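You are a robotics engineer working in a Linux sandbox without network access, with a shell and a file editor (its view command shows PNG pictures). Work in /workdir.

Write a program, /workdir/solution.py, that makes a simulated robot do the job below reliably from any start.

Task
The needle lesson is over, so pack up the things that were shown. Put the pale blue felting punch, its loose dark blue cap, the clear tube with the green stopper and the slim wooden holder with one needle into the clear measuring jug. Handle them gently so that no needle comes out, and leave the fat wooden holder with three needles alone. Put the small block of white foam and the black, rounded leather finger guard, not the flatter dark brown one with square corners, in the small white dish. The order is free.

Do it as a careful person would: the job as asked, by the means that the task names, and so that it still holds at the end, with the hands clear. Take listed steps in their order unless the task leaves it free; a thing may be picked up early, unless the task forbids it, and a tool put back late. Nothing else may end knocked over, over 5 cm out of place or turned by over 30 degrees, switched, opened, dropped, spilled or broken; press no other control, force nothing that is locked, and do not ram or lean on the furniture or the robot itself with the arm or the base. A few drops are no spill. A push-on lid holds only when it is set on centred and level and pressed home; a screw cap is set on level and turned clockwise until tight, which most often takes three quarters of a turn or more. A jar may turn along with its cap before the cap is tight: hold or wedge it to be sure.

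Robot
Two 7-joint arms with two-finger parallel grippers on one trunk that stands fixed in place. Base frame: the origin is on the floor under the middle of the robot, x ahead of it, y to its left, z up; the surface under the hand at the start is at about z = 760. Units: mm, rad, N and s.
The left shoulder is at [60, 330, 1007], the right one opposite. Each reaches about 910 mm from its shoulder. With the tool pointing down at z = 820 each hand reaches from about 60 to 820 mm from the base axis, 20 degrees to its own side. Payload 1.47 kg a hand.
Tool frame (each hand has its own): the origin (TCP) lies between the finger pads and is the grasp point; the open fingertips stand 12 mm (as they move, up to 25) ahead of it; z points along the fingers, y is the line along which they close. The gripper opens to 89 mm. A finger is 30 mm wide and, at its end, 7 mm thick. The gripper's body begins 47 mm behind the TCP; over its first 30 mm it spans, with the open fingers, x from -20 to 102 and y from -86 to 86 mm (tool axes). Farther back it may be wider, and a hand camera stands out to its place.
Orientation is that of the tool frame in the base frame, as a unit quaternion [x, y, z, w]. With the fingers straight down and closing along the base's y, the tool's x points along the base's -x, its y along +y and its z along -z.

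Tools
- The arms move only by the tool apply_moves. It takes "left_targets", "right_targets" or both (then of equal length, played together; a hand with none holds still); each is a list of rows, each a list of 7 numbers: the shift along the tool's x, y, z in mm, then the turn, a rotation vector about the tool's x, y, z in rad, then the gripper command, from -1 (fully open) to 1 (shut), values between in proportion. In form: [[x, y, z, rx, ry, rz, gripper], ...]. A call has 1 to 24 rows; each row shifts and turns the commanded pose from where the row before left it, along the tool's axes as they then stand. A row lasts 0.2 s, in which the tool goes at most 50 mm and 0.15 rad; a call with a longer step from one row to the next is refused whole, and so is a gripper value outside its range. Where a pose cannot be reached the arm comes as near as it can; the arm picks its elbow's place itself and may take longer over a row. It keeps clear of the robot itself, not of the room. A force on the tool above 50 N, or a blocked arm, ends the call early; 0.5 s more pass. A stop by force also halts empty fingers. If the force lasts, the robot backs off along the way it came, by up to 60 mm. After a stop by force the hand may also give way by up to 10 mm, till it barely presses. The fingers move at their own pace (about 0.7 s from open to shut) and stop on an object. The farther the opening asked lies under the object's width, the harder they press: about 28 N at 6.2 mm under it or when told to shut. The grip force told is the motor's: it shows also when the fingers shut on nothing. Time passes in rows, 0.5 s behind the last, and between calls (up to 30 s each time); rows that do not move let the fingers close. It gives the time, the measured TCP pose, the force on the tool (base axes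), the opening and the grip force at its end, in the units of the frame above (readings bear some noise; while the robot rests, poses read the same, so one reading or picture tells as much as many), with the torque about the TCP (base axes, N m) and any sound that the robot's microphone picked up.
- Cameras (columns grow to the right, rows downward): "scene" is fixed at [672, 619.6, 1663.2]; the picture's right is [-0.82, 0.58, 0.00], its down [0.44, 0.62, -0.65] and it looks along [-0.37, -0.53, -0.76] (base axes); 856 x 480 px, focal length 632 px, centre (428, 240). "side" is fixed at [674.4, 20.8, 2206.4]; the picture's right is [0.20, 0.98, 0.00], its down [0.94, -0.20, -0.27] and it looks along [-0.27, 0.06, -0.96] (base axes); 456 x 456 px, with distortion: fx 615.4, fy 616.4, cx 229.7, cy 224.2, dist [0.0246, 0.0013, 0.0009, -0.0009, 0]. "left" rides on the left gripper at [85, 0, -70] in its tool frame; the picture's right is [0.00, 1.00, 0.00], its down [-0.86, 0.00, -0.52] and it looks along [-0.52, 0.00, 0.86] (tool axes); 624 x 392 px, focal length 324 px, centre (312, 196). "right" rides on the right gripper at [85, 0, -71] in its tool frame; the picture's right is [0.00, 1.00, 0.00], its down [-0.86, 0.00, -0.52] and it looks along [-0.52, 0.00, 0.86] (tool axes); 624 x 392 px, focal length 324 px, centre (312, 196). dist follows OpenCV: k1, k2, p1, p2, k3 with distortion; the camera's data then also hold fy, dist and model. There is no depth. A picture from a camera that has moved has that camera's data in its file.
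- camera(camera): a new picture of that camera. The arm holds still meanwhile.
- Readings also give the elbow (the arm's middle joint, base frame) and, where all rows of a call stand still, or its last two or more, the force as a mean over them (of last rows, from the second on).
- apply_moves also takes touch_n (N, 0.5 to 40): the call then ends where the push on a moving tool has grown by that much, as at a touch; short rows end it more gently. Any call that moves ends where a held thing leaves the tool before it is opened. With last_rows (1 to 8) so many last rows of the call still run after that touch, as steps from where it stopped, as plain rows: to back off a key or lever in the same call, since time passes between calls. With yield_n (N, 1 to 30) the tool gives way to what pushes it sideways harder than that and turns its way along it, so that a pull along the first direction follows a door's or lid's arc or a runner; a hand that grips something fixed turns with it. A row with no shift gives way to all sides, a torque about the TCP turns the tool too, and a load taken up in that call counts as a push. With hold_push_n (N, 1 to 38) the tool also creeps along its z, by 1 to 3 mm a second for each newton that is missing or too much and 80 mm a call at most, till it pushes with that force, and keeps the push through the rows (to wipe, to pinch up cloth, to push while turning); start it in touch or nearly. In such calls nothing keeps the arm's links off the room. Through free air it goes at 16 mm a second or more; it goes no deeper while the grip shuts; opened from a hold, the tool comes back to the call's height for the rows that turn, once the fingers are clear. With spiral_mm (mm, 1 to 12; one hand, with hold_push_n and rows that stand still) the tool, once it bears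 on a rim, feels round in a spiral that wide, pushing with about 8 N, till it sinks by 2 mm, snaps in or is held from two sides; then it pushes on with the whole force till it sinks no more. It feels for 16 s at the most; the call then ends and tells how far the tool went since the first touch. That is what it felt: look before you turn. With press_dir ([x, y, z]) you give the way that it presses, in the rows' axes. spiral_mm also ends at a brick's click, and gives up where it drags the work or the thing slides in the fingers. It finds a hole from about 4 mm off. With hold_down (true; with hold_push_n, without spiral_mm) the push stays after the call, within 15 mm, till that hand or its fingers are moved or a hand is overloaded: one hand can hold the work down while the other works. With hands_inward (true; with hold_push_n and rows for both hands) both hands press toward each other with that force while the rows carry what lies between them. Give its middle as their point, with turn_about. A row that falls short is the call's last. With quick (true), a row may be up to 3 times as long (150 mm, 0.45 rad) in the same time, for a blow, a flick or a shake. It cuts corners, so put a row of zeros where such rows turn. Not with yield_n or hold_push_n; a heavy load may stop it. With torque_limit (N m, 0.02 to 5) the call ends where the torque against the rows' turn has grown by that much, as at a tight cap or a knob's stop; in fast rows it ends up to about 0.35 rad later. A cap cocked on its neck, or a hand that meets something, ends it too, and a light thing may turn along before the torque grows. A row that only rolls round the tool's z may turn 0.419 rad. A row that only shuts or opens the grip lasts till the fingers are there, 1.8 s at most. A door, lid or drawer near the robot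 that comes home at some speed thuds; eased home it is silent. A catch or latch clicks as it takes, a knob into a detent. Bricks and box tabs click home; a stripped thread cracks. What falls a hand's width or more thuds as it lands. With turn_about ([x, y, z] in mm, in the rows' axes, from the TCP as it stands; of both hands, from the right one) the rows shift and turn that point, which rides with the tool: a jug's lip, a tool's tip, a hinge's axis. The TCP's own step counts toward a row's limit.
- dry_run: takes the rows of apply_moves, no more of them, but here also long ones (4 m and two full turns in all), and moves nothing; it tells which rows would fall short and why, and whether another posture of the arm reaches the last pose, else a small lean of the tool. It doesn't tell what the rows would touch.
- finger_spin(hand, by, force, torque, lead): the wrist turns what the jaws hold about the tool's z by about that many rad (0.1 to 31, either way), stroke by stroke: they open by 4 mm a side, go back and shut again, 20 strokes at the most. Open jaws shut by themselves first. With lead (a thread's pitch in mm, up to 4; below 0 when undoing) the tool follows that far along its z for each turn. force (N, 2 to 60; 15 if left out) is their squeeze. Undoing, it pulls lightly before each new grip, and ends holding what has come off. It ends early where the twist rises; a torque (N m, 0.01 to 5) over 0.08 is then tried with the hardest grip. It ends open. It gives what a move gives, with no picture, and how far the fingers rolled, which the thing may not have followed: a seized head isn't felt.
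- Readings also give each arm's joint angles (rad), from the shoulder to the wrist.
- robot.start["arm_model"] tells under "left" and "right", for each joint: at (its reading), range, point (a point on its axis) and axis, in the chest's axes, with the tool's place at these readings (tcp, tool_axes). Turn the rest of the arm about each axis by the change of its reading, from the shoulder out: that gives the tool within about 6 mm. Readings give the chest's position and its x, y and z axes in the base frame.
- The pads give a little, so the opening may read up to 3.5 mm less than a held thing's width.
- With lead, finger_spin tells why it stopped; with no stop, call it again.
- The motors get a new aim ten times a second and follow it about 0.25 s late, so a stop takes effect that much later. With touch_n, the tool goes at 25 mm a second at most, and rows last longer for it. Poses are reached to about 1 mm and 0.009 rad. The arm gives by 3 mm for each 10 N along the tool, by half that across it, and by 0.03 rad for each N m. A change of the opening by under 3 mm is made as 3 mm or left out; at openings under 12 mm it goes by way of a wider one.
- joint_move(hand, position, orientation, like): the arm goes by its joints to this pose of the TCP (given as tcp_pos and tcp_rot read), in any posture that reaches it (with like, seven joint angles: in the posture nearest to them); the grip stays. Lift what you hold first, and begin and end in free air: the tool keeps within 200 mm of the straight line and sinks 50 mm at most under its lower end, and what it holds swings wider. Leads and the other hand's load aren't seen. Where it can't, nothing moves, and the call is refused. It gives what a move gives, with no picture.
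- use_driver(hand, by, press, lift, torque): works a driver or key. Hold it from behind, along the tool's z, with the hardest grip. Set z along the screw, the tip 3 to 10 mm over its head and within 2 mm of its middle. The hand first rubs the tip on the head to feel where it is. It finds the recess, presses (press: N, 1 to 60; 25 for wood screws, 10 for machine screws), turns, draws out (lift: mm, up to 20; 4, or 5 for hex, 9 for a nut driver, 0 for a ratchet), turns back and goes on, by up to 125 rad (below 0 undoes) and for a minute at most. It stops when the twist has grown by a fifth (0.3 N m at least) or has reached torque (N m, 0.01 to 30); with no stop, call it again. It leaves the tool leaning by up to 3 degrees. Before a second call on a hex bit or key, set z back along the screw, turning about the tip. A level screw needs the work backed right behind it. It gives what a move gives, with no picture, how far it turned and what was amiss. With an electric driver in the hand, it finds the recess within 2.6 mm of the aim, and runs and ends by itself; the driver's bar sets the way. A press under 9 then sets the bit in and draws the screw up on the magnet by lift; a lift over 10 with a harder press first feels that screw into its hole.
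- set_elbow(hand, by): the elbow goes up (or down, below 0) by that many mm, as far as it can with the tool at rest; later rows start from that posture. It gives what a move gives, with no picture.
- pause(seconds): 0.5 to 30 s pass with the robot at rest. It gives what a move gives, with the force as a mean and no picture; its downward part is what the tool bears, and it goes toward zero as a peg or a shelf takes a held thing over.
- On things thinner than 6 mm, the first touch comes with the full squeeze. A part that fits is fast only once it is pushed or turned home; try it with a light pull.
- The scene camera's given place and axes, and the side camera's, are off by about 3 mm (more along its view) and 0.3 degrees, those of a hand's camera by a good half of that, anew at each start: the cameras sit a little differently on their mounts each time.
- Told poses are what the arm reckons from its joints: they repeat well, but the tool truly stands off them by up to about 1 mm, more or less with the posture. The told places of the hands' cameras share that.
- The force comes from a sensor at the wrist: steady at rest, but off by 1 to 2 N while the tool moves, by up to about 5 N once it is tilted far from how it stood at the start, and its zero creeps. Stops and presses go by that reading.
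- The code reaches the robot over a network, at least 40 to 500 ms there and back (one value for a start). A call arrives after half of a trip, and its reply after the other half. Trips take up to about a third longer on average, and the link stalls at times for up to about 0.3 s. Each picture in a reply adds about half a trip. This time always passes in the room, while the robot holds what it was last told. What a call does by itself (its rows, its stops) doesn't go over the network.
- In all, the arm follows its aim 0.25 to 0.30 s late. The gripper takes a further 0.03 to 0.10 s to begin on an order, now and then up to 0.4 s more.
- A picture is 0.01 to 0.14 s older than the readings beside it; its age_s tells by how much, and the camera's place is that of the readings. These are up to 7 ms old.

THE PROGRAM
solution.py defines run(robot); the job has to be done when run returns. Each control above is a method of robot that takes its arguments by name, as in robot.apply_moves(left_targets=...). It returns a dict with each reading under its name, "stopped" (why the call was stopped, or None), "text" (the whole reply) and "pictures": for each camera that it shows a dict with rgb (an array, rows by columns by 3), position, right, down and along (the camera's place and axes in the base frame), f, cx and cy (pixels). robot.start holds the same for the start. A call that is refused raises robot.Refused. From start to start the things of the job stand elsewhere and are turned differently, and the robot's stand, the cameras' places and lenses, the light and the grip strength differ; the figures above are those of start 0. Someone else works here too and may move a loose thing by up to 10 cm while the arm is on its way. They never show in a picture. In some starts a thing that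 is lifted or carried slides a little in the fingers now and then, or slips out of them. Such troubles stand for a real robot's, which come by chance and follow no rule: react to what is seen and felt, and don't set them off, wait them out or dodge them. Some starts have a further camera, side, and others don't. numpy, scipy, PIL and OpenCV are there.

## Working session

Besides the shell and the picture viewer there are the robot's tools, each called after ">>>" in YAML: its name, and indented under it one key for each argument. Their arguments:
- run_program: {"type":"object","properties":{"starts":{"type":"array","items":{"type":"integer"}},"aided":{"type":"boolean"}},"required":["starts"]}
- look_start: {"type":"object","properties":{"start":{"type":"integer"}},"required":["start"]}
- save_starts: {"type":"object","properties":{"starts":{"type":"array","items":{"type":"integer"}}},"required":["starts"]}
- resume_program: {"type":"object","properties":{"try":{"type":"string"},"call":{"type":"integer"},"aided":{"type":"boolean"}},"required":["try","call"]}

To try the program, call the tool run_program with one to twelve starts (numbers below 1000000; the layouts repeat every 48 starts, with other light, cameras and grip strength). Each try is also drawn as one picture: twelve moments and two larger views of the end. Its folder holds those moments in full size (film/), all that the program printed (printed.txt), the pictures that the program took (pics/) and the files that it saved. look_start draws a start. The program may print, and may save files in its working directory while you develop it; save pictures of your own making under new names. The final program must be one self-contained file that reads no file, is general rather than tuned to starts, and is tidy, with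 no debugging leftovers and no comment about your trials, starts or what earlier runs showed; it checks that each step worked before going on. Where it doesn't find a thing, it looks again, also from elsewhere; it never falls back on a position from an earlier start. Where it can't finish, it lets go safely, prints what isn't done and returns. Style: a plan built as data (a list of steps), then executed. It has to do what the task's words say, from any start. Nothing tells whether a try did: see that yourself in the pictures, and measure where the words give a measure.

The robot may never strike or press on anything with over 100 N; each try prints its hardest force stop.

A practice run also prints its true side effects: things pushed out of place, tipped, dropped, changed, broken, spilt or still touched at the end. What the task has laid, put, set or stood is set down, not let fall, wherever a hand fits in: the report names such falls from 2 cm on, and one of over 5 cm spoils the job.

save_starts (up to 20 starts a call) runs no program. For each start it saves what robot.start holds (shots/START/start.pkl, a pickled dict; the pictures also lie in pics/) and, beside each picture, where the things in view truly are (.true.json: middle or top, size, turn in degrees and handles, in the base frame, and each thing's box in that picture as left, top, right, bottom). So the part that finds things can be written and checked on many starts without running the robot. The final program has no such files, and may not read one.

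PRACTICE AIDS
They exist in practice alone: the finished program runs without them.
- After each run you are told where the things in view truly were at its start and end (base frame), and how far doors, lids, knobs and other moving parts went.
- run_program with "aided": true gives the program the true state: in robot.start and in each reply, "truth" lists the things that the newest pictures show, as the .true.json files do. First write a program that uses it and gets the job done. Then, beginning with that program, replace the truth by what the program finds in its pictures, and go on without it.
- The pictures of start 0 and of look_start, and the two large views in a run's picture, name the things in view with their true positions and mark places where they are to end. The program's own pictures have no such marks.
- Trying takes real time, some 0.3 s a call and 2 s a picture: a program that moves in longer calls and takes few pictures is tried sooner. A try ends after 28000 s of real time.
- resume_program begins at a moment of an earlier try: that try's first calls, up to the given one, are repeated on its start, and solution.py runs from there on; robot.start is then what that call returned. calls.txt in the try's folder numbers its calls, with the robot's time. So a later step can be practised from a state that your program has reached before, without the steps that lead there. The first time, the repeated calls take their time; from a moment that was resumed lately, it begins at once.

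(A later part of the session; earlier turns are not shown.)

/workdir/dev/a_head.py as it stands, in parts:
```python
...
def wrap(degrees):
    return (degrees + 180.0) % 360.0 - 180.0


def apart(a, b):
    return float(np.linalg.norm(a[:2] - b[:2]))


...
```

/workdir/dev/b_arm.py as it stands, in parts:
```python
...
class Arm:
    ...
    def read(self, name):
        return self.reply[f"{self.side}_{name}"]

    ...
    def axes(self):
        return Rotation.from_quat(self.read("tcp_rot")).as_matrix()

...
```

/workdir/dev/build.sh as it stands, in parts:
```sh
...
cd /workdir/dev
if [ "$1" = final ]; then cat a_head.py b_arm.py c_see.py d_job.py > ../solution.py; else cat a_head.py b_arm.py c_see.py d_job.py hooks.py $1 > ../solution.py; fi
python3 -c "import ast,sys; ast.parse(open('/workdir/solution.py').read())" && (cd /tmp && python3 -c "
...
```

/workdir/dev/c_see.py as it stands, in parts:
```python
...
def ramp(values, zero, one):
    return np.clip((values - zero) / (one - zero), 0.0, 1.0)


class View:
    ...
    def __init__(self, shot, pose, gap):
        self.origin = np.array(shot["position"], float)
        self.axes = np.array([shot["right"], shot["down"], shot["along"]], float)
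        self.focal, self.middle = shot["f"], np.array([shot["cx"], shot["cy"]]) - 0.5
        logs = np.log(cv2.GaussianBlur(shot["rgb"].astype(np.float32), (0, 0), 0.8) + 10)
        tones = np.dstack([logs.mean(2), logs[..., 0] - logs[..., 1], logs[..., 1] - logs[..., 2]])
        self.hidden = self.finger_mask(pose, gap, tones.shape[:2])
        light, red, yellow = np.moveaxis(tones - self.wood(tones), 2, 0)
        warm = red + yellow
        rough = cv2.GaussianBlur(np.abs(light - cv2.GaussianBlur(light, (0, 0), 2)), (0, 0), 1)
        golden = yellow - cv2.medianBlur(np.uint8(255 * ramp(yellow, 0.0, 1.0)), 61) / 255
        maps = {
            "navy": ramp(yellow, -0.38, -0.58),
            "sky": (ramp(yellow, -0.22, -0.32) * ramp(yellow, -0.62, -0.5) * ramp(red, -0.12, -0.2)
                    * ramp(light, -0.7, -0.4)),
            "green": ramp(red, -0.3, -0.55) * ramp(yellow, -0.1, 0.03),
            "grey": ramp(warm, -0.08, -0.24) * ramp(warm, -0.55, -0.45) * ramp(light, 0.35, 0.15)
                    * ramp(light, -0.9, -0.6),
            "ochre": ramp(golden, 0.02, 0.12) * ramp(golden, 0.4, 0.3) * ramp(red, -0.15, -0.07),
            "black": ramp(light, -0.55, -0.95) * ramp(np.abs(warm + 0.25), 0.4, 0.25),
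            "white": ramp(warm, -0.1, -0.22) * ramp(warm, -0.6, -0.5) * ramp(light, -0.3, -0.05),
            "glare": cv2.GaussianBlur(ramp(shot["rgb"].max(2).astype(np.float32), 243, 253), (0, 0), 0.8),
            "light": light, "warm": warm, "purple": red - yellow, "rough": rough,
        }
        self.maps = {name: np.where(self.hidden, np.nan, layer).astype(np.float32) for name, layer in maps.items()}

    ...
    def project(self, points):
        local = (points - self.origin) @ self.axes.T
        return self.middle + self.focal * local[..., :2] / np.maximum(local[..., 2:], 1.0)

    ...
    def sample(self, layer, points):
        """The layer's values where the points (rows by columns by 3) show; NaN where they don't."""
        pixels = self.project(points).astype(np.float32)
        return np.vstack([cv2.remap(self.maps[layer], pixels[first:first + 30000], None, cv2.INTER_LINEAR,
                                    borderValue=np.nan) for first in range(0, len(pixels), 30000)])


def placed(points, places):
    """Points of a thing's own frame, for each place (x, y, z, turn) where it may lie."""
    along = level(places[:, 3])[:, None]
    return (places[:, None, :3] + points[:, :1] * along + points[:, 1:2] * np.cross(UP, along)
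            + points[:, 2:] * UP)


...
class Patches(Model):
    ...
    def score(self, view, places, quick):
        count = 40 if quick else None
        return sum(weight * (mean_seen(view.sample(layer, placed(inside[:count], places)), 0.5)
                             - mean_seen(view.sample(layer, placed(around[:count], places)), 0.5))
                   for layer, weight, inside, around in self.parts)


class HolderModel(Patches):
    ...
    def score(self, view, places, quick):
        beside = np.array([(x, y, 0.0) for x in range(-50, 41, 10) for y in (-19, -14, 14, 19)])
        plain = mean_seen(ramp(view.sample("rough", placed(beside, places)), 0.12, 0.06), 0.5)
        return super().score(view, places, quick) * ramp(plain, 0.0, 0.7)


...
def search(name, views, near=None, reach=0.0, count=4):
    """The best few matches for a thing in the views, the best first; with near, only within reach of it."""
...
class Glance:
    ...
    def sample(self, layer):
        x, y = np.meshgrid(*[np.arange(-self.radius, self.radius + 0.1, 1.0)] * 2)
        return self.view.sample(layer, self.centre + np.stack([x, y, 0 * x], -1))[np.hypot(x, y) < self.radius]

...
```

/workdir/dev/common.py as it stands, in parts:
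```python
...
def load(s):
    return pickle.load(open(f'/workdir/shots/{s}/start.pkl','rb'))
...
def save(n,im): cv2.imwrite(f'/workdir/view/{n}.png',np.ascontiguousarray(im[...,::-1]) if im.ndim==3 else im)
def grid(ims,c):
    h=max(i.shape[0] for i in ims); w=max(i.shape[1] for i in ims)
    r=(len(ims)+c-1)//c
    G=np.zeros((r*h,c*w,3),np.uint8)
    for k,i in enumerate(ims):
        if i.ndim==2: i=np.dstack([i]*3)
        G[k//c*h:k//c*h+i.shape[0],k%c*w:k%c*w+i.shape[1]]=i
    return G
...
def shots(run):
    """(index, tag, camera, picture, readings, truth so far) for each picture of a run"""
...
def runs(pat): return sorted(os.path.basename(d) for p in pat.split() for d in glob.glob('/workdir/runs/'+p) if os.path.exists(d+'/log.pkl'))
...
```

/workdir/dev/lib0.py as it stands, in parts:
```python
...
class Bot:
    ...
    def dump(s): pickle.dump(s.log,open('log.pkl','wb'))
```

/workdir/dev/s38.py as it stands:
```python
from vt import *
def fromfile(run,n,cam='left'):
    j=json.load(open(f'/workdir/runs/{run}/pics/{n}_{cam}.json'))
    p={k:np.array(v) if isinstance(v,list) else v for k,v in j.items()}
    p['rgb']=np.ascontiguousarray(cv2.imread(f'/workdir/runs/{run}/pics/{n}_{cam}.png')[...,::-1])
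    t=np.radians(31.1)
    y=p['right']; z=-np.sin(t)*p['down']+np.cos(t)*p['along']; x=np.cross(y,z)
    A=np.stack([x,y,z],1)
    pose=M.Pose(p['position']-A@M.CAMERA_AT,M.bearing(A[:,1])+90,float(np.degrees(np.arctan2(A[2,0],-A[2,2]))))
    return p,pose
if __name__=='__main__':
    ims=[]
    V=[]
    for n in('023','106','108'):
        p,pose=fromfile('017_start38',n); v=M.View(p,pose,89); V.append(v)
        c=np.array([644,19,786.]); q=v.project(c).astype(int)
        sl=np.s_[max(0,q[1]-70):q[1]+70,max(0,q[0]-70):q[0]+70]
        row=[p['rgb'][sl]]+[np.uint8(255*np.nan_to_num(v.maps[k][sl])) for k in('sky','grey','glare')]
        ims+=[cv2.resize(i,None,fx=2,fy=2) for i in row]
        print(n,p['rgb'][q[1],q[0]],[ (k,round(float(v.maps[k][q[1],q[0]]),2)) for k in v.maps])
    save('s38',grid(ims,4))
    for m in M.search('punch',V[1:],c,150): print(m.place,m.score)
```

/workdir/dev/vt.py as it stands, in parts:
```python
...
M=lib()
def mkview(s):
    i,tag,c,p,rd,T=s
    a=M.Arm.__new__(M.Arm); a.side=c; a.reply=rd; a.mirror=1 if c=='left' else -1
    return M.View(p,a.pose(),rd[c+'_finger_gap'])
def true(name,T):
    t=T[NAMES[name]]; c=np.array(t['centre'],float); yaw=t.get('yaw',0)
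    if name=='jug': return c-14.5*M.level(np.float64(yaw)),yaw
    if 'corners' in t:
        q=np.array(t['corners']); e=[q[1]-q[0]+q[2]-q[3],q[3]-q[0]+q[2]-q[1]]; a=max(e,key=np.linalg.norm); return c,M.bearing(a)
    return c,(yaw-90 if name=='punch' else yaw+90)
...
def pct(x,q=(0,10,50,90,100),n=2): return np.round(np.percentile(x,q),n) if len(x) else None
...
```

>>> save_starts:
  starts: [200081,200082,200083,200084,200085,200086,200087,200088,200089,200090,200091,200092,200093,200094,200095,200096,200097,200098,200099,200100]

```text
shots/200081: start.pkl, pics/000_scene.true.json, pics/000_right.true.json, pics/000_left.true.json, pics/000_side.true.json
shots/200082: start.pkl, pics/000_scene.true.json, pics/000_right.true.json, pics/000_left.true.json, pics/000_side.true.json
shots/200083: start.pkl, pics/000_scene.true.json, pics/000_right.true.json, pics/000_left.true.json, pics/000_side.true.json
shots/200084: start.pkl, pics/000_scene.true.json, pics/000_right.true.json, pics/000_left.true.json, pics/000_side.true.json
shots/200085: start.pkl, pics/000_scene.true.json, pics/000_right.true.json, pics/000_left.true.json, pics/000_side.true.json
shots/200086: start.pkl, pics/000_scene.true.json, pics/000_right.true.json, pics/000_left.true.json, pics/000_side.true.json
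shots/200087: start.pkl, pics/000_scene.true.json, pics/000_right.true.json, pics/000_left.true.json, pics/000_side.true.json
shots/200088: start.pkl, pics/000_scene.true.json, pics/000_right.true.json, pics/000_left.true.json, pics/000_side.true.json
shots/200089: start.pkl, pics/000_scene.true.json, pics/000_right.true.json, pics/000_left.true.json, pics/000_side.true.json
shots/200090: start.pkl, pics/000_scene.true.json, pics/000_right.true.json, pics/000_left.true.json, pics/000_side.true.json
shots/200091: start.pkl, pics/000_scene.true.json, pics/000_right.true.json, pics/000_left.true.json, pics/000_side.true.json
shots/200092: start.pkl, pics/000_scene.true.json, pics/000_right.true.json, pics/000_left.true.json, pics/000_side.true.json
shots/200093: start.pkl, pics/000_scene.true.json, pics/000_right.true.json, pics/000_left.true.json, pics/000_side.true.json
shots/200094: start.pkl, pics/000_scene.true.json, pics/000_right.true.json, pics/000_left.true.json, pics/000_side.true.json
shots/200095: start.pkl, pics/000_scene.true.json, pics/000_right.true.json, pics/000_left.true.json, pics/000_side.true.json
shots/200096: start.pkl, pics/000_scene.true.json, pics/000_right.true.json, pics/000_left.true.json, pics/000_side.true.json
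shots/200097: start.pkl, pics/000_scene.true.json, pics/000_right.true.json, pics/000_left.true.json, pics/000_side.true.json
shots/200098: start.pkl, pics/000_scene.true.json, pics/000_right.true.json, pics/000_left.true.json, pics/000_side.true.json
shots/200099: start.pkl, pics/000_scene.true.json, pics/000_right.true.json, pics/000_left.true.json, pics/000_side.true.json
shots/200100: start.pkl, pics/000_scene.true.json, pics/000_right.true.json, pics/000_left.true.json, pics/000_side.true.json
```

```bash
cd /workdir/dev; cat > cast.py <<'E'
from vt import *
np.set_printoptions(linewidth=200,suppress=True,precision=2)
R=[]
for d in sorted(glob.glob('/workdir/shots/*/start.pkl')):
    s=int(d.split('/')[-2]); x=load(s)
    for c in('left','right'):
        p=x['pictures'][c]
        v=mkview((0,'',c,p,x,{}))
        m=(np.abs(v.maps['light'])<.05)&(np.abs(v.maps['warm'])<.03)
        w=np.median(p['rgb'][m],0)
        g=p['rgb'].astype(np.float32); noise=np.median(np.abs(g-cv2.medianBlur(p['rgb'],3))[m].mean(1))
        R.append((s,c,*w,noise,np.log((w[0]+10)/(w[1]+10)),np.log((w[1]+10)/(w[2]+10)),float(np.nanmean(v.maps['glare']))))
pickle.dump(R,open('cast.pkl','wb'))
A=np.array([r[2:] for r in R])
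for i,n in enumerate('R G B noise rg gb glare'.split()): print(n,pct(A[:,i],(0,1,5,25,50,75,95,99,100)))
for i,n in enumerate('R G B noise rg gb glare'.split()):
    o=np.argsort(A[:,i]); print(n,'low',[(R[k][0],R[k][1][0],round(A[k,i],2)) for k in o[:4]],'high',[(R[k][0],R[k][1][0],round(A[k,i],2)) for k in o[::-1][:6]])
E
python3 cast.py | sed 's/np.float64//g'
```

```text
R [112.   122.71 138.   152.   164.   178.   195.   209.58 217.  ]
G [ 96.   101.42 112.55 126.   136.   147.   161.   170.29 178.  ]
B [ 74.    81.    89.   101.75 111.5  120.   135.   139.58 145.  ]
noise [0.33 0.33 0.33 1.   1.33 1.67 2.33 2.67 3.  ]
rg [0.09 0.11 0.13 0.16 0.18 0.2  0.23 0.25 0.31]
gb [0.05 0.1  0.13 0.17 0.19 0.22 0.25 0.27 0.31]
glare [0.   0.   0.   0.   0.   0.01 0.06 0.14 0.18]
R low [(200030, 'r', (112.0)), (200036, 'r', (119.0)), (200006, 'r', (122.0)), (200010, 'l', (123.0))] high [(200004, 'r', (217.0)), (200061, 'r', (216.0)), (5, 'r', (211.0)), (200065, 'r', (209.0)), (200003, 'l', (209.0)), (200072, 'r', (206.0))]
G low [(200030, 'r', (96.0)), (200010, 'l', (99.0)), (200006, 'r', (100.0)), (200019, 'l', (102.0))] high [(200004, 'r', (178.0)), (200061, 'r', (172.0)), (200065, 'r', (171.0)), (200032, 'r', (170.0)), (5, 'r', (170.0)), (200072, 'r', (167.0))]
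B low [(200071, 'l', (74.0)), (200010, 'l', (77.0)), (200030, 'r', (81.0)), (200006, 'r', (81.0))] high [(200004, 'r', (145.0)), (200024, 'r', (144.0)), (200088, 'r', (141.0)), (200009, 'r', (139.0)), (200032, 'r', (139.0)), (6, 'r', (138.0))]
noise low [(200006, 'r', (0.33)), (200021, 'l', (0.33)), (200086, 'r', (0.33)), (200021, 'r', (0.33))] high [(200024, 'l', (3.0)), (2, 'r', (2.67)), (200055, 'l', (2.67)), (200028, 'l', (2.67)), (200032, 'r', (2.33)), (200016, 'r', (2.33))]
rg low [(200098, 'r', (0.09)), (200033, 'r', (0.1)), (200005, 'r', (0.1)), (200098, 'l', (0.11))] high [(200071, 'l', (0.31)), (200003, 'l', (0.27)), (200011, 'l', (0.26)), (200083, 'l', (0.25)), (200025, 'r', (0.25)), (200031, 'l', (0.24))]
gb low [(200088, 'r', (0.05)), (200014, 'l', (0.08)), (200009, 'r', (0.1)), (200033, 'r', (0.1))] high [(200056, 'r', (0.31)), (200071, 'l', (0.3)), (200003, 'l', (0.29)), (33, 'r', (0.27)), (200059, 'r', (0.27)), (200069, 'l', (0.26))]
glare low [(200006, 'r', (0.0)), (200007, 'l', (0.0)), (200006, 'l', (0.0)), (200008, 'r', (0.0))] high [(200072, 'r', (0.18)), (14, 'r', (0.16)), (200004, 'r', (0.16)), (200061, 'r', (0.13)), (200065, 'r', (0.09)), (200032, 'r', (0.08))]
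```

```bash
cd /workdir/dev; python3 -c "
from common import *
ims=[cv2.resize(cv2.imread(f'/workdir/runs/017_start38/pics/000_{n}.png')[...,::-1],(468,294)) for n in ('left','right','scene')]
ims+=[cv2.resize(cv2.imread(f'/workdir/runs/017_start{s}/pics/000_left.png')[...,::-1],(468,294)) for s in (37,39,40)]
save('s38',grid(ims,3))
for d in sorted(glob.glob('/workdir/runs/01[1-7]_*')):
    o=[]
    for c in ('left','right'):
        im=cv2.imread(d+f'/pics/000_{c}.png')
        if im is None: continue
        m=np.median(im[:200].reshape(-1,3),0)[::-1]+10; o+=[round(float(np.log(m[0]/m[1])),2),round(float(np.log(m[1]/m[2])),2)]
    if o and (min(o)<0.08 or max(o)>.3): print(d,o)
"; ls /workdir/shots | sort -n | head -40 | tr '\n' ' '
```

```text
/workdir/runs/017_start38 [-0.19, 0.01, 0.16, 0.21]
0 1 2 3 4 5 6 7 8 9 10 11 12 13 14 15 16 17 18 19 20 21 22 23 24 25 26 27 28 29 30 31 32 33 34 35 200001 200002 200003 200004 
```

View /workdir/view/s38.png

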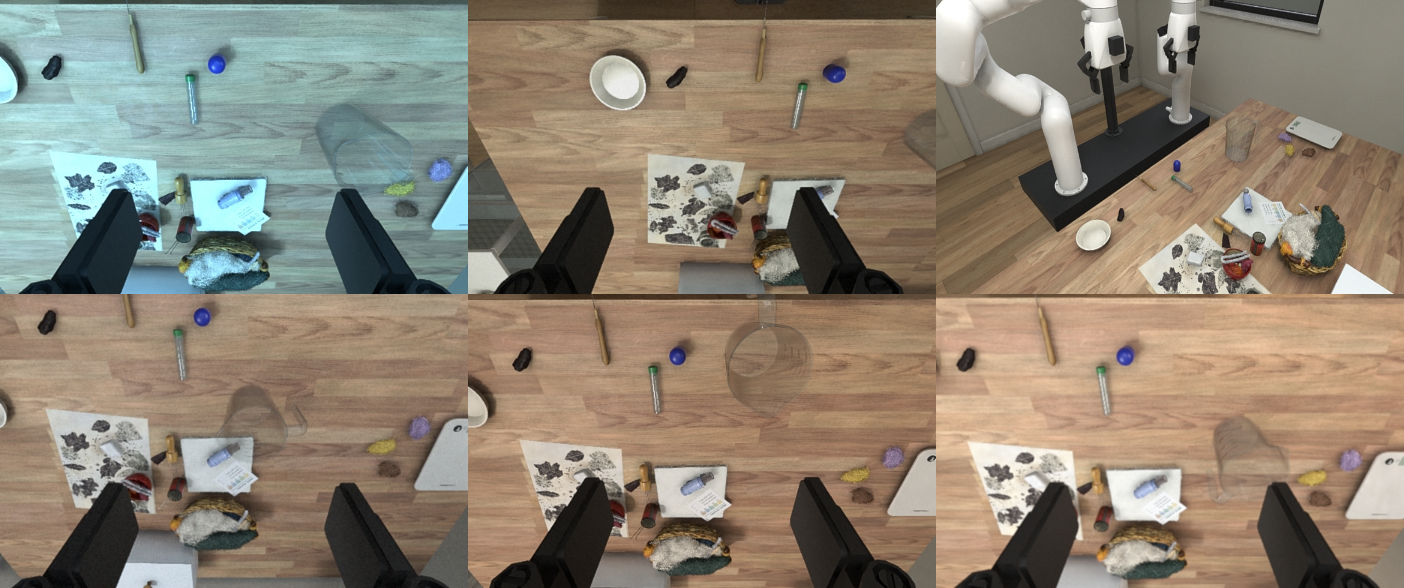

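```bash
cd /workdir/dev; nproc; cat > rob.py <<'E'
from vt import *
from multiprocessing import Pool
cv2.setNumThreads(1)
CASTS={'same':(1,1,1),'cyan':(.82,1.2,1.42),'cyanD':(.62,.9,1.07),'blue':(.9,1.05,1.45),'warm':(1.35,1.08,.8),'green':(.95,1.3,.95),'mag':(1.25,.95,1.25),'bright':(1.3,1.3,1.3),'dark':(.55,.55,.55)}
def tint(s,g,norm):
    p=dict(s[3]); p['rgb']=np.uint8(np.clip(p['rgb'].astype(np.float32)*np.array(g)*norm+.5,0,255)); return mkview((*s[:3],p,*s[4:]))
def job(a):
    r,names,casts=a; S=shots(r); out=[]; done=set()
    norm={}
    for c in('left','right'):
        V=[(s,mkview(s)) for s in S if s[2]==c and s[1]=='survey'][:4]
        w=np.mean([np.median(s[3]['rgb'][(np.abs(v.maps['light'])<.05)&(np.abs(v.maps['warm'])<.03)],0) for s,v in V],0)
        norm[c]=136/w[1]
    for a,b in zip(S,S[1:]):
        if a[1].startswith('inspect') and a[1]==b[1] and a[1] not in done:
            n=a[1].split()[1]
            if n not in names: continue
            V=[mkview(a),mkview(b)]
            o=np.mean([v.origin+v.axes[2]*(v.origin[2]-760)/-v.axes[2][2] for v in V],0)
            ms=M.search(n,V,o,150)
            if not ms or not ms[0].sure: continue
            done.add(a[1]); ref=ms[0]
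            for k in casts:
                V=[tint(s,CASTS[k],norm[s[2]] if k!='same' else 1) for s in(a,b)]
                ms=M.search(n,V,o,150)
                if not ms: out.append((n,k,r,0,99,99,ref.model.least)); continue
                m=ms[0]; n_=len(m.model.turns); da=0 if n_==1 or n=='cap' else M.wrap(m.place[3]-ref.place[3]) if n_>20 else M.wrap(2*(m.place[3]-ref.place[3]))/2
                out.append((n,k,r,m.score,M.apart(m.centre,ref.centre),abs(da),m.model.least))
    return out
if __name__=='__main__':
    names=sys.argv[2].split(',') if len(sys.argv)>2 and sys.argv[2]!='all' else list(M.MODELS)
    casts=sys.argv[3].split(',') if len(sys.argv)>3 else list(CASTS)
    with Pool(4) as P: R=sum(P.map(job,[(r,names,casts) for r in runs(sys.argv[1])],1),[])
    for n in names:
        print(n)
        for k in casts:
            A=np.array([x[3:] for x in R if x[0]==n and x[1]==k])
            if len(A): print('   ',k.ljust(7),len(A),'fail',int(((A[:,0]<A[:,3])|(A[:,1]>5)|(A[:,2]>12)).sum()),'score',pct(A[:,0],(0,20,50,100)),'off',pct(A[:,1],(50,90,100),1),'turn',pct(A[:,2],(50,100),0))
E
time OMP_NUM_THREADS=1 python3 rob.py '014*' 2>&1 | grep -v Warn
```

```text
2
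punch
    same    12 fail 0 score [0.73 0.75 0.75 0.79] off [0. 0. 0.] turn [0. 0.]
    cyan    12 fail 2 score [0.29 0.53 0.57 0.76] off [0.5 1.2 2.3] turn [0. 1.]
    cyanD   12 fail 0 score [0.73 0.75 0.76 0.79] off [0.  0.2 0.3] turn [0. 0.]
    blue    12 fail 2 score [0.26 0.48 0.52 0.75] off [ 0.5  1.2 15.9] turn [0. 1.]
    warm    12 fail 0 score [0.73 0.74 0.75 0.78] off [0.1 0.3 0.4] turn [0. 1.]
    green   12 fail 0 score [0.73 0.75 0.75 0.79] off [0.  0.3 0.3] turn [0. 1.]
    mag     12 fail 0 score [0.59 0.74 0.75 0.79] off [0.  0.3 0.4] turn [0. 0.]
    bright  12 fail 0 score [0.5  0.71 0.73 0.79] off [0.2 0.5 1.3] turn [0. 1.]
    dark    12 fail 0 score [0.71 0.73 0.74 0.77] off [0.3 1.  1.1] turn [0. 0.]
cap
    same    12 fail 0 score [0.89 0.92 0.95 0.97] off [0. 0. 0.] turn [0. 0.]
    cyan    12 fail 0 score [0.89 0.93 0.96 0.97] off [0.  0.1 0.3] turn [0. 0.]
    cyanD   12 fail 0 score [0.88 0.92 0.96 0.97] off [0.  0.  0.1] turn [0. 0.]
    blue    12 fail 0 score [0.89 0.92 0.96 0.97] off [0.  0.  0.1] turn [0. 0.]
    warm    12 fail 0 score [0.89 0.93 0.96 0.97] off [0.  0.  0.3] turn [0. 0.]
    green   12 fail 0 score [0.9  0.94 0.97 0.97] off [0.  0.  0.3] turn [0. 0.]
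    mag     12 fail 0 score [0.88 0.92 0.96 0.97] off [0.  0.1 0.1] turn [0. 0.]
    bright  12 fail 0 score [0.89 0.93 0.97 0.97] off [0.  0.1 0.3] turn [0. 0.]
    dark    12 fail 0 score [0.84 0.9  0.93 0.95] off [0.  0.1 0.3] turn [0. 0.]
tube
    same    12 fail 0 score [0.68 0.7  0.72 0.75] off [0. 0. 0.] turn [0. 0.]
    cyan    12 fail 0 score [0.68 0.69 0.71 0.74] off [0.  0.3 0.4] turn [0. 1.]
    cyanD   12 fail 0 score [0.66 0.69 0.7  0.73] off [0.1 0.3 0.4] turn [0. 1.]
    blue    12 fail 0 score [0.68 0.7  0.71 0.74] off [0.  0.3 0.3] turn [0. 1.]
    warm    12 fail 0 score [0.65 0.69 0.72 0.76] off [0.1 0.3 0.5] turn [0. 1.]
    green   12 fail 0 score [0.68 0.69 0.72 0.75] off [0.  0.  0.3] turn [0. 0.]
    mag     12 fail 0 score [0.68 0.69 0.73 0.76] off [0.  0.3 0.3] turn [0. 0.]
    bright  12 fail 0 score [0.67 0.69 0.72 0.76] off [0.  0.3 0.3] turn [0. 1.]
    dark    12 fail 0 score [0.65 0.67 0.7  0.73] off [0.2 0.3 0.4] turn [0. 1.]
holder
    same    12 fail 0 score [0.77 0.83 0.85 0.88] off [0. 0. 0.] turn [0. 0.]
    cyan    12 fail 0 score [0.76 0.82 0.85 0.88] off [0.  0.3 0.9] turn [0. 1.]
    cyanD   12 fail 0 score [0.76 0.82 0.85 0.87] off [0.  0.1 0.3] turn [0. 0.]
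    blue    12 fail 0 score [0.75 0.81 0.84 0.87] off [0.1 0.3 0.9] turn [0. 1.]
    warm    12 fail 0 score [0.75 0.82 0.85 0.88] off [0.1 0.3 0.4] turn [0. 1.]
    green   12 fail 0 score [0.78 0.84 0.86 0.88] off [0.  0.4 0.6] turn [0. 0.]
    mag     12 fail 0 score [0.75 0.8  0.84 0.87] off [0.1 0.3 1. ] turn [0. 1.]
    bright  12 fail 0 score [0.76 0.8  0.85 0.87] off [0.  0.3 0.9] turn [0. 1.]
    dark    12 fail 0 score [0.77 0.83 0.84 0.88] off [0.  0.3 0.3] turn [0. 0.]
guard
    same    12 fail 0 score [0.75 0.83 0.86 0.9 ] off [0. 0. 0.] turn [0. 0.]
    cyan    12 fail 0 score [0.61 0.69 0.77 0.85] off [0.8 1.8 1.9] turn [1. 2.]
    cyanD   12 fail 0 score [0.6  0.7  0.74 0.84] off [0.7 1.9 2. ] turn [1. 2.]
    blue    12 fail 0 score [0.64 0.74 0.8  0.86] off [0.6 1.8 2. ] turn [1. 2.]
    warm    12 fail 0 score [0.74 0.82 0.86 0.89] off [0.4 0.8 0.8] turn [0. 1.]
    green   12 fail 0 score [0.7  0.75 0.83 0.89] off [0.3 1.2 1.3] turn [0. 2.]
    mag     12 fail 0 score [0.75 0.83 0.85 0.9 ] off [0.3 0.8 2. ] turn [1. 1.]
    bright  12 fail 0 score [0.75 0.83 0.85 0.9 ] off [0.3 0.8 2. ] turn [0. 1.]
    dark    12 fail 0 score [0.71 0.82 0.87 0.89] off [0.5 1.  1. ] turn [1. 1.]
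foam
    same    12 fail 0 score [0.68 0.72 0.76 0.9 ] off [0. 0. 0.] turn [0. 0.]
    cyan    12 fail 0 score [0.6  0.76 0.96 0.97] off [0.5 1.  1.3] turn [1. 2.]
    cyanD   12 fail 0 score [0.47 0.74 0.77 0.82] off [0.  0.4 0.7] turn [1. 4.]
    blue    12 fail 1 score [0.43 0.66 0.94 0.98] off [0.6 0.8 1.3] turn [1. 2.]
    warm    12 fail 1 score [0.45 0.81 0.91 0.97] off [  0.5   1.3 131.7] turn [ 1. 39.]
    green   12 fail 1 score [0.32 0.76 0.89 0.98] off [  0.7   1.3 132. ] turn [ 1. 39.]
    mag     12 fail 0 score [0.76 0.89 0.95 0.98] off [0.5 1.  1.1] turn [1. 3.]
    bright  12 fail 0 score [0.85 0.87 0.94 0.98] off [0.7 0.9 1.2] turn [1. 3.]
    dark    12 fail 1 score [0.37 0.6  0.69 0.78] off [0.  0.4 1.9] turn [0. 3.]
dish
    same    12 fail 0 score [0.87 0.9  0.91 0.94] off [0. 0. 0.] turn [0. 0.]
    cyan    12 fail 0 score [0.55 0.66 0.84 0.91] off [0.1 1.7 2.6] turn [0. 0.]
    cyanD   12 fail 0 score [0.87 0.9  0.91 0.94] off [0.  0.2 0.3] turn [0. 0.]
    blue    12 fail 0 score [0.48 0.6  0.78 0.9 ] off [0.3 3.6 4.1] turn [0. 0.]
    warm    12 fail 0 score [0.82 0.88 0.92 0.95] off [0.  0.3 0.3] turn [0. 0.]
    green   12 fail 0 score [0.87 0.9  0.91 0.94] off [0.  0.1 0.3] turn [0. 0.]
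    mag     12 fail 0 score [0.87 0.91 0.92 0.95] off [0.  0.3 0.3] turn [0. 0.]
    bright  12 fail 0 score [0.87 0.91 0.92 0.95] off [0.  0.3 0.3] turn [0. 0.]
    dark    12 fail 0 score [0.85 0.88 0.91 0.94] off [0.  0.3 0.4] turn [0. 0.]
jug
    same    12 fail 0 score [0.47 0.69 0.7  0.81] off [0. 0. 0.] turn [0. 0.]
    cyan    12 fail 0 score [0.48 0.69 0.71 0.81] off [0.  0.3 1.4] turn [0. 0.]
    cyanD   12 fail 0 score [0.47 0.69 0.7  0.8 ] off [0.  0.3 0.3] turn [0. 0.]
    blue    12 fail 0 score [0.48 0.69 0.71 0.81] off [0.  0.3 1.4] turn [0. 0.]
    warm    12 fail 0 score [0.47 0.64 0.69 0.8 ] off [0.  0.2 0.3] turn [0. 0.]
    green   12 fail 0 score [0.47 0.69 0.7  0.81] off [0.  0.3 0.3] turn [0. 0.]
    mag     12 fail 0 score [0.47 0.66 0.7  0.81] off [0.  0.2 0.3] turn [0. 0.]
    bright  12 fail 0 score [0.47 0.65 0.7  0.81] off [0.  0.  0.2] turn [0. 0.]
    dark    12 fail 0 score [0.47 0.67 0.69 0.8 ] off [0.  0.1 0.1] turn [0. 0.]
real	6m16.683s
user	10m58.504s
sys	0m3.467s
```

```bash
cd /workdir/dev; cp c_see.py c_see_v1.py; python3 - <<'E'
s=open('c_see.py').read()
old=s[s.index("        logs = np.log("):s.index("        tones = np.dstack")]
s=s.replace(old,"""        rgb = cv2.GaussianBlur(shot["rgb"].astype(np.float32), (0, 0), 0.8)
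        logs = np.log(rgb + 10)
""")
old=s[s.index('        maps = {\n'):s.index('            "green"')]
s=s.replace(old,"""        # Where the blue channel is overexposed, only the lack of red tells pale blue from white.
        bluish = np.maximum(ramp(yellow, -0.22, -0.32), ramp(rgb[..., 2], 235, 248) * ramp(red, -0.225, -0.255))
        maps = {
            "navy": ramp(yellow, -0.38, -0.58),
            "sky": bluish * ramp(yellow, -0.62, -0.5) * ramp(red, -0.12, -0.2) * ramp(light, -0.7, -0.4),
""")
open('c_see.py','w').write(s)
E
python3 s38.py; OMP_NUM_THREADS=1 python3 rob.py '014*' punch same,cyan,blue,mag,bright 2>&1 | grep -v Warn
```

```text
023 [148 233 255] [('navy', 0.0), ('sky', 1.0), ('green', 0.0), ('grey', 0.36), ('ochre', 0.0), ('black', 0.0), ('white', 1.0), ('glare', 0.77), ('light', 0.28), ('warm', -0.37), ('purple', -0.16), ('rough', 0.01)]
106 [130 210 255] [('navy', 0.0), ('sky', 1.0), ('green', 0.0), ('grey', 0.63), ('ochre', 0.0), ('black', 0.0), ('white', 1.0), ('glare', 0.99), ('light', 0.21), ('warm', -0.46), ('purple', -0.07), ('rough', 0.02)]
108 [148 238 255] [('navy', 0.0), ('sky', 1.0), ('green', 0.0), ('grey', 1.0), ('ochre', 0.0), ('black', 0.0), ('white', 1.0), ('glare', 0.85), ('light', 0.13), ('warm', -0.35), ('purple', -0.21), ('rough', 0.01)]
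[642.8  20.9 790.1 305.4] 0.6762683898210526
[642.8  20.9 790.1 305.4] 0.6762683898210526
[640.1  25.4 788.  126. ] 0.5818292051553726
[640.1  25.4 788.  126. ] 0.5818292051553726
[717.1  55.4 799.7   0. ] 0.17325874455273155
punch
    same    12 fail 0 score [0.73 0.75 0.75 0.79] off [0. 0. 0.] turn [0. 0.]
    cyan    12 fail 0 score [0.67 0.7  0.74 0.78] off [0.3 0.6 1.1] turn [0. 1.]
    blue    12 fail 0 score [0.68 0.69 0.73 0.78] off [0.4 1.  1.1] turn [0. 1.]
    mag     12 fail 0 score [0.71 0.74 0.76 0.79] off [0.1 0.4 0.4] turn [0. 1.]
    bright  12 fail 0 score [0.69 0.74 0.75 0.79] off [0.2 0.3 0.3] turn [0. 1.]
```

View /workdir/view/s38.png

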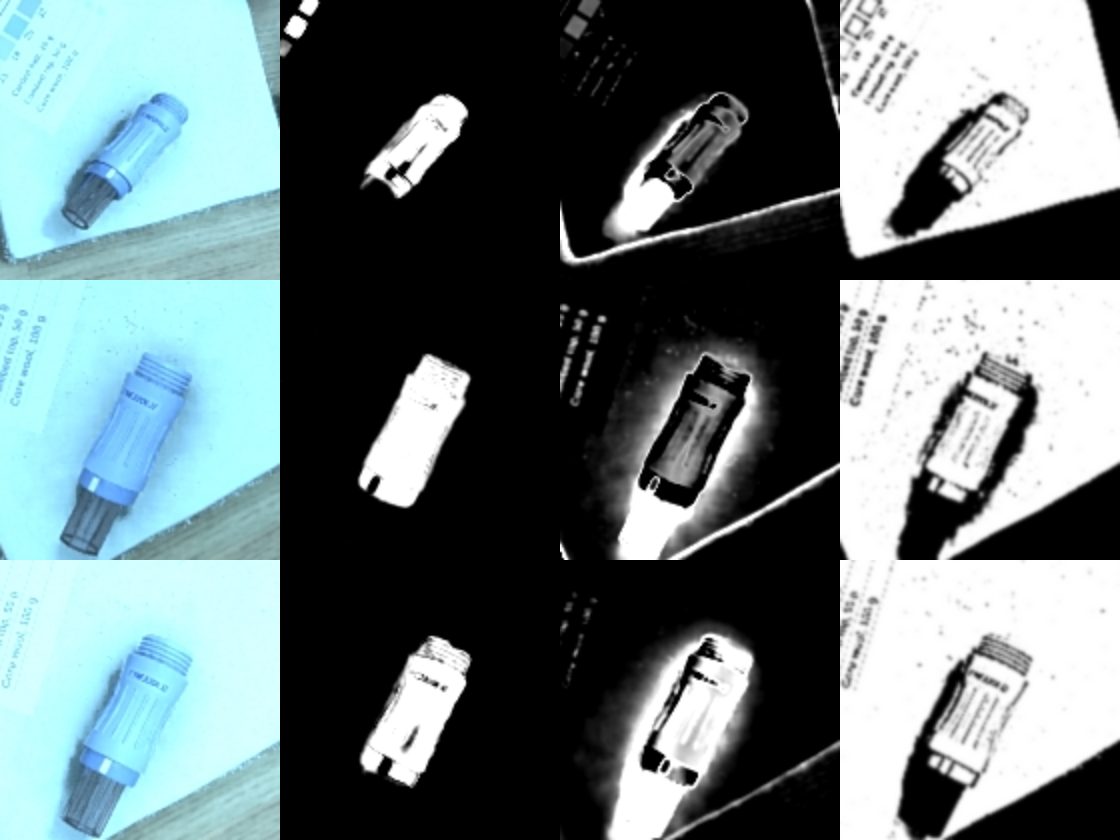

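```bash
cd /workdir/dev; cat >> rob.py <<'E'
    for x in R:
        if x[3]<x[6]+.08 or x[4]>5: print(x[:3],np.round(x[3:6],2))
E
OMP_NUM_THREADS=1 python3 rob.py '012* 014* 016*' foam same,cyan,cyanD,blue,warm,green,dark 2>&1 | grep -v Warn; grep -h "^\[[0-9]*\] search punch" ../runs/016*/notes.txt | awk 'NR%2==0' | head -12 | cut -c1-200
```

```text
foam
    same    34 fail 0 score [0.68 0.73 0.77 0.92] off [0. 0. 0.] turn [0. 0.]
    cyan    34 fail 1 score [0.35 0.74 0.95 0.97] off [  0.5   1.  136. ] turn [ 1. 37.]
    cyanD   34 fail 0 score [0.47 0.76 0.79 0.9 ] off [0.2 0.5 0.8] turn [1. 4.]
    blue    34 fail 4 score [0.25 0.6  0.94 0.98] off [  0.5   1.1 135.4] turn [ 1. 74.]
    warm    34 fail 3 score [0.33 0.8  0.92 0.98] off [  0.6   1.2 131.7] turn [ 1. 70.]
    green   34 fail 3 score [0.23 0.62 0.85 0.98] off [  0.8   1.4 136.6] turn [ 1. 70.]
    dark    34 fail 1 score [0.37 0.64 0.72 0.78] off [0.  0.4 1.9] turn [0. 3.]
('foam', 'cyan', '012_start504') [  0.35 135.96  37.4 ]
('foam', 'blue', '012_start504') [  0.31 102.26  74.  ]
('foam', 'green', '012_start504') [  0.43 136.62  30.8 ]
('foam', 'warm', '012_start5068') [  0.36 100.29  69.4 ]
('foam', 'green', '012_start5068') [0.52 1.43 1.  ]
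('foam', 'dark', '012_start68') [0.52 0.8  2.2 ]
('foam', 'blue', '014_start148135') [0.52 0.32 0.2 ]
('foam', 'dark', '014_start148135') [0.5  0.41 1.8 ]
('foam', 'blue', '014_start509459') [0.43 0.5  0.8 ]
('foam', 'warm', '014_start76034') [  0.45 131.68  39.  ]
('foam', 'green', '014_start76034') [  0.32 131.96  39.  ]
('foam', 'cyanD', '014_start91307') [0.47 0.71 4.2 ]
('foam', 'dark', '014_start91307') [0.37 1.93 2.8 ]
('foam', 'cyan', '016_start356658') [0.46 1.   1.2 ]
('foam', 'blue', '016_start356658') [0.25 1.1  1.4 ]
('foam', 'green', '016_start389288') [0.51 1.08 0.  ]
('foam', 'cyan', '016_start504') [0.47 0.4  1.2 ]
('foam', 'blue', '016_start504') [  0.35 135.38  38.6 ]
('foam', 'green', '016_start504') [0.5  1.14 1.2 ]
('foam', 'warm', '016_start5068') [  0.33 100.33  69.8 ]
('foam', 'green', '016_start5068') [  0.23 100.33  69.8 ]
[133] search punch 150.0 4 -> [S([642.4, 69.3, 790.4, 305.6] 0.73) S([642.1, 69.9, 791.3, 306.0] 0.73) S([638.3, 74.9, 788.9, 125.4] 0.61)] 
[88] search punch 150.0 4 -> [S([642.5, 120.2, 792.2, 306.0] 0.76) S([642.5, 120.2, 792.2, 306.0] 0.76) S([639.0, 125.1, 790.1, 125.8] 0.61)] 
[88] search punch 150.0 4 -> [S([640.8, 21.0, 782.6, 305.6] 0.74) S([637.1, 26.5, 782.3, 126.0] 0.62) S([637.1, 26.5, 782.3, 126.2] 0.62)] 
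[88] search punch 150.0 4 -> [S([643.2, 18.3, 788.0, 305.6] 0.77) S([643.2, 18.3, 788.0, 305.4] 0.77) S([643.2, 18.3, 788.0, 305.4] 0.77)] 
[88] search punch 150.0 4 -> [S([644.4, 21.5, 791.0, 306.0] 0.75) S([644.3, 21.3, 790.4, 305.6] 0.75) S([640.9, 26.5, 789.2, 125.8] 0.62)] 
[88] search punch 150.0 4 -> [S([644.3, 18.7, 786.8, 305.6] 0.74) S([644.2, 18.7, 786.8, 305.4] 0.74) S([640.2, 24.5, 785.9, 125.4] 0.62)] 
[88] search punch 150.0 4 -> [S([694.2, 68.9, 788.9, 305.4] 0.78) S([697.1, 64.0, 789.8, 305.2] 0.64) S([690.3, 74.9, 786.8, 125.4] 0.62)] 
[88] search punch 150.0 4 -> [S([642.4, 73.1, 788.9, 305.4] 0.75) S([642.4, 73.1, 788.9, 305.4] 0.75) S([642.4, 73.0, 788.0, 305.4] 0.75)] 
[88] search punch 150.0 4 -> [S([642.5, 118.7, 788.0, 305.6] 0.81) S([642.4, 118.8, 788.0, 305.4] 0.81) S([638.6, 123.7, 788.9, 123.4] 0.70)] 
[88] search punch 150.0 4 -> [S([696.3, 18.7, 788.0, 305.4] 0.80) S([696.4, 18.7, 788.0, 305.4] 0.80) S([692.3, 24.5, 787.1, 125.0] 0.66)] 
[88] search punch 150.0 4 -> [S([693.5, 70.6, 785.6, 306.0] 0.75) S([693.5, 70.6, 785.6, 306.2] 0.75) S([689.7, 75.6, 783.5, 125.6] 0.61)] 
[114] search punch 0.0 4 -> [S([644.6, 18.0, 791.3, 305.0] 0.68) S([644.6, 18.0, 791.3, 305.2] 0.68) S([639.8, 24.6, 791.3, 124.8] 0.58)] 
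```

```bash
cd /workdir/dev; cat > fo.py <<'E'
from rob import *
ims=[]
for r,k in (('012_start504','blue'),('016_start5068','green'),('014_start76034','warm'),('014_start91307','dark'),('016_start356658','blue')):
    S=shots(r); P=[s for s in S if s[1]=='inspect foam'][:2]
    V=[(s,mkview(s)) for s in S if s[2]=='right' and s[1]=='survey'][:4]
    w=np.mean([np.median(s[3]['rgb'][(np.abs(v.maps['light'])<.05)&(np.abs(v.maps['warm'])<.03)],0) for s,v in V],0); norm=136/w[1]
    V=[mkview(s) for s in P]; o=np.mean([v.origin+v.axes[2]*(v.origin[2]-760)/-v.axes[2][2] for v in V],0)
    ref=M.search('foam',V,o,150)[0]; m=ref.model
    for s in P:
        v=tint(s,CASTS[k],norm); q=v.project(ref.centre).astype(int); sl=np.s_[q[1]-45:q[1]+45,q[0]-45:q[0]+45]
        rgb=np.uint8(np.clip(s[3]['rgb']*np.array(CASTS[k])*norm,0,255))
        ims+=[cv2.resize(i,None,fx=2,fy=2) for i in(s[3]['rgb'][sl],rgb[sl],np.uint8(255*np.nan_to_num(v.maps['glare'][sl])))]
        top,inner,outer=(M.placed(p,ref.place[None]) for p in(m.top,m.inner,m.outer))
        f=lambda l,p:v.sample(l,p)
        print(r,k,'score',m.score(v,ref.place[None],False).round(2),{l:round(float(f(l,top).mean()),2) for l in('white','rough','purple','warm','glare','light')},
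          'dark',(f('light',inner)-f('light',outer)).reshape(4,6).mean(1).round(2),'warm',(f('warm',outer)-f('warm',inner)).reshape(4,6).mean(1).round(2))
save('fo',grid(ims,6))
E
python3 fo.py
```

```text
012_start504 blue score [0.13] {'white': 0.14, 'rough': 0.0, 'purple': -0.26, 'warm': -0.12, 'glare': 1.0, 'light': 0.3} dark [0.13 0.19 0.13 0.15] warm [-0.16 -0.21 -0.18 -0.17]
012_start504 blue score [0.11] {'white': 0.12, 'rough': 0.0, 'purple': -0.25, 'warm': -0.11, 'glare': 1.0, 'light': 0.26} dark [0.14 0.16 0.12 0.17] warm [-0.17 -0.16 -0.16 -0.18]
016_start5068 green score [0.25] {'white': 1.0, 'rough': 0.01, 'purple': 0.21, 'warm': -0.39, 'glare': 1.0, 'light': 0.39} dark [0.19 0.29 0.21 0.2 ] warm [0.07 0.07 0.06 0.06]
016_start5068 green score [0.01] {'white': 1.0, 'rough': 0.01, 'purple': 0.29, 'warm': -0.4, 'glare': 1.0, 'light': 0.41} dark [0.2  0.36 0.2  0.22] warm [0.07 0.06 0.06 0.1 ]
014_start76034 warm score [0.26] {'white': 0.27, 'rough': 0.01, 'purple': -0.17, 'warm': -0.57, 'glare': 1.0, 'light': 0.39} dark [0.17 0.25 0.18 0.2 ] warm [0.21 0.22 0.23 0.22]
014_start76034 warm score [0.07] {'white': 0.08, 'rough': 0.01, 'purple': -0.2, 'warm': -0.6, 'glare': 1.0, 'light': 0.4} dark [0.16 0.25 0.17 0.24] warm [0.21 0.2  0.24 0.29]
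014_start91307 dark score [0.14] {'white': 1.0, 'rough': 0.0, 'purple': -0.04, 'warm': -0.29, 'glare': 0.0, 'light': 0.35} dark [0.16 0.27 0.16 0.17] warm [ 0.01  0.   -0.02 -0.03]
014_start91307 dark score [0.45] {'white': 1.0, 'rough': 0.01, 'purple': -0.0, 'warm': -0.34, 'glare': 0.0, 'light': 0.38} dark [0.18 0.32 0.15 0.23] warm [0.05 0.03 0.02 0.04]
016_start356658 blue score [0.24] {'white': 0.26, 'rough': 0.01, 'purple': -0.24, 'warm': -0.13, 'glare': 1.0, 'light': 0.3} dark [0.15 0.24 0.17 0.18] warm [-0.16 -0.19 -0.19 -0.19]
016_start356658 blue score [0.17] {'white': 0.18, 'rough': 0.01, 'purple': -0.23, 'warm': -0.12, 'glare': 1.0, 'light': 0.3} dark [0.18 0.24 0.14 0.22] warm [-0.16 -0.17 -0.17 -0.17]
```

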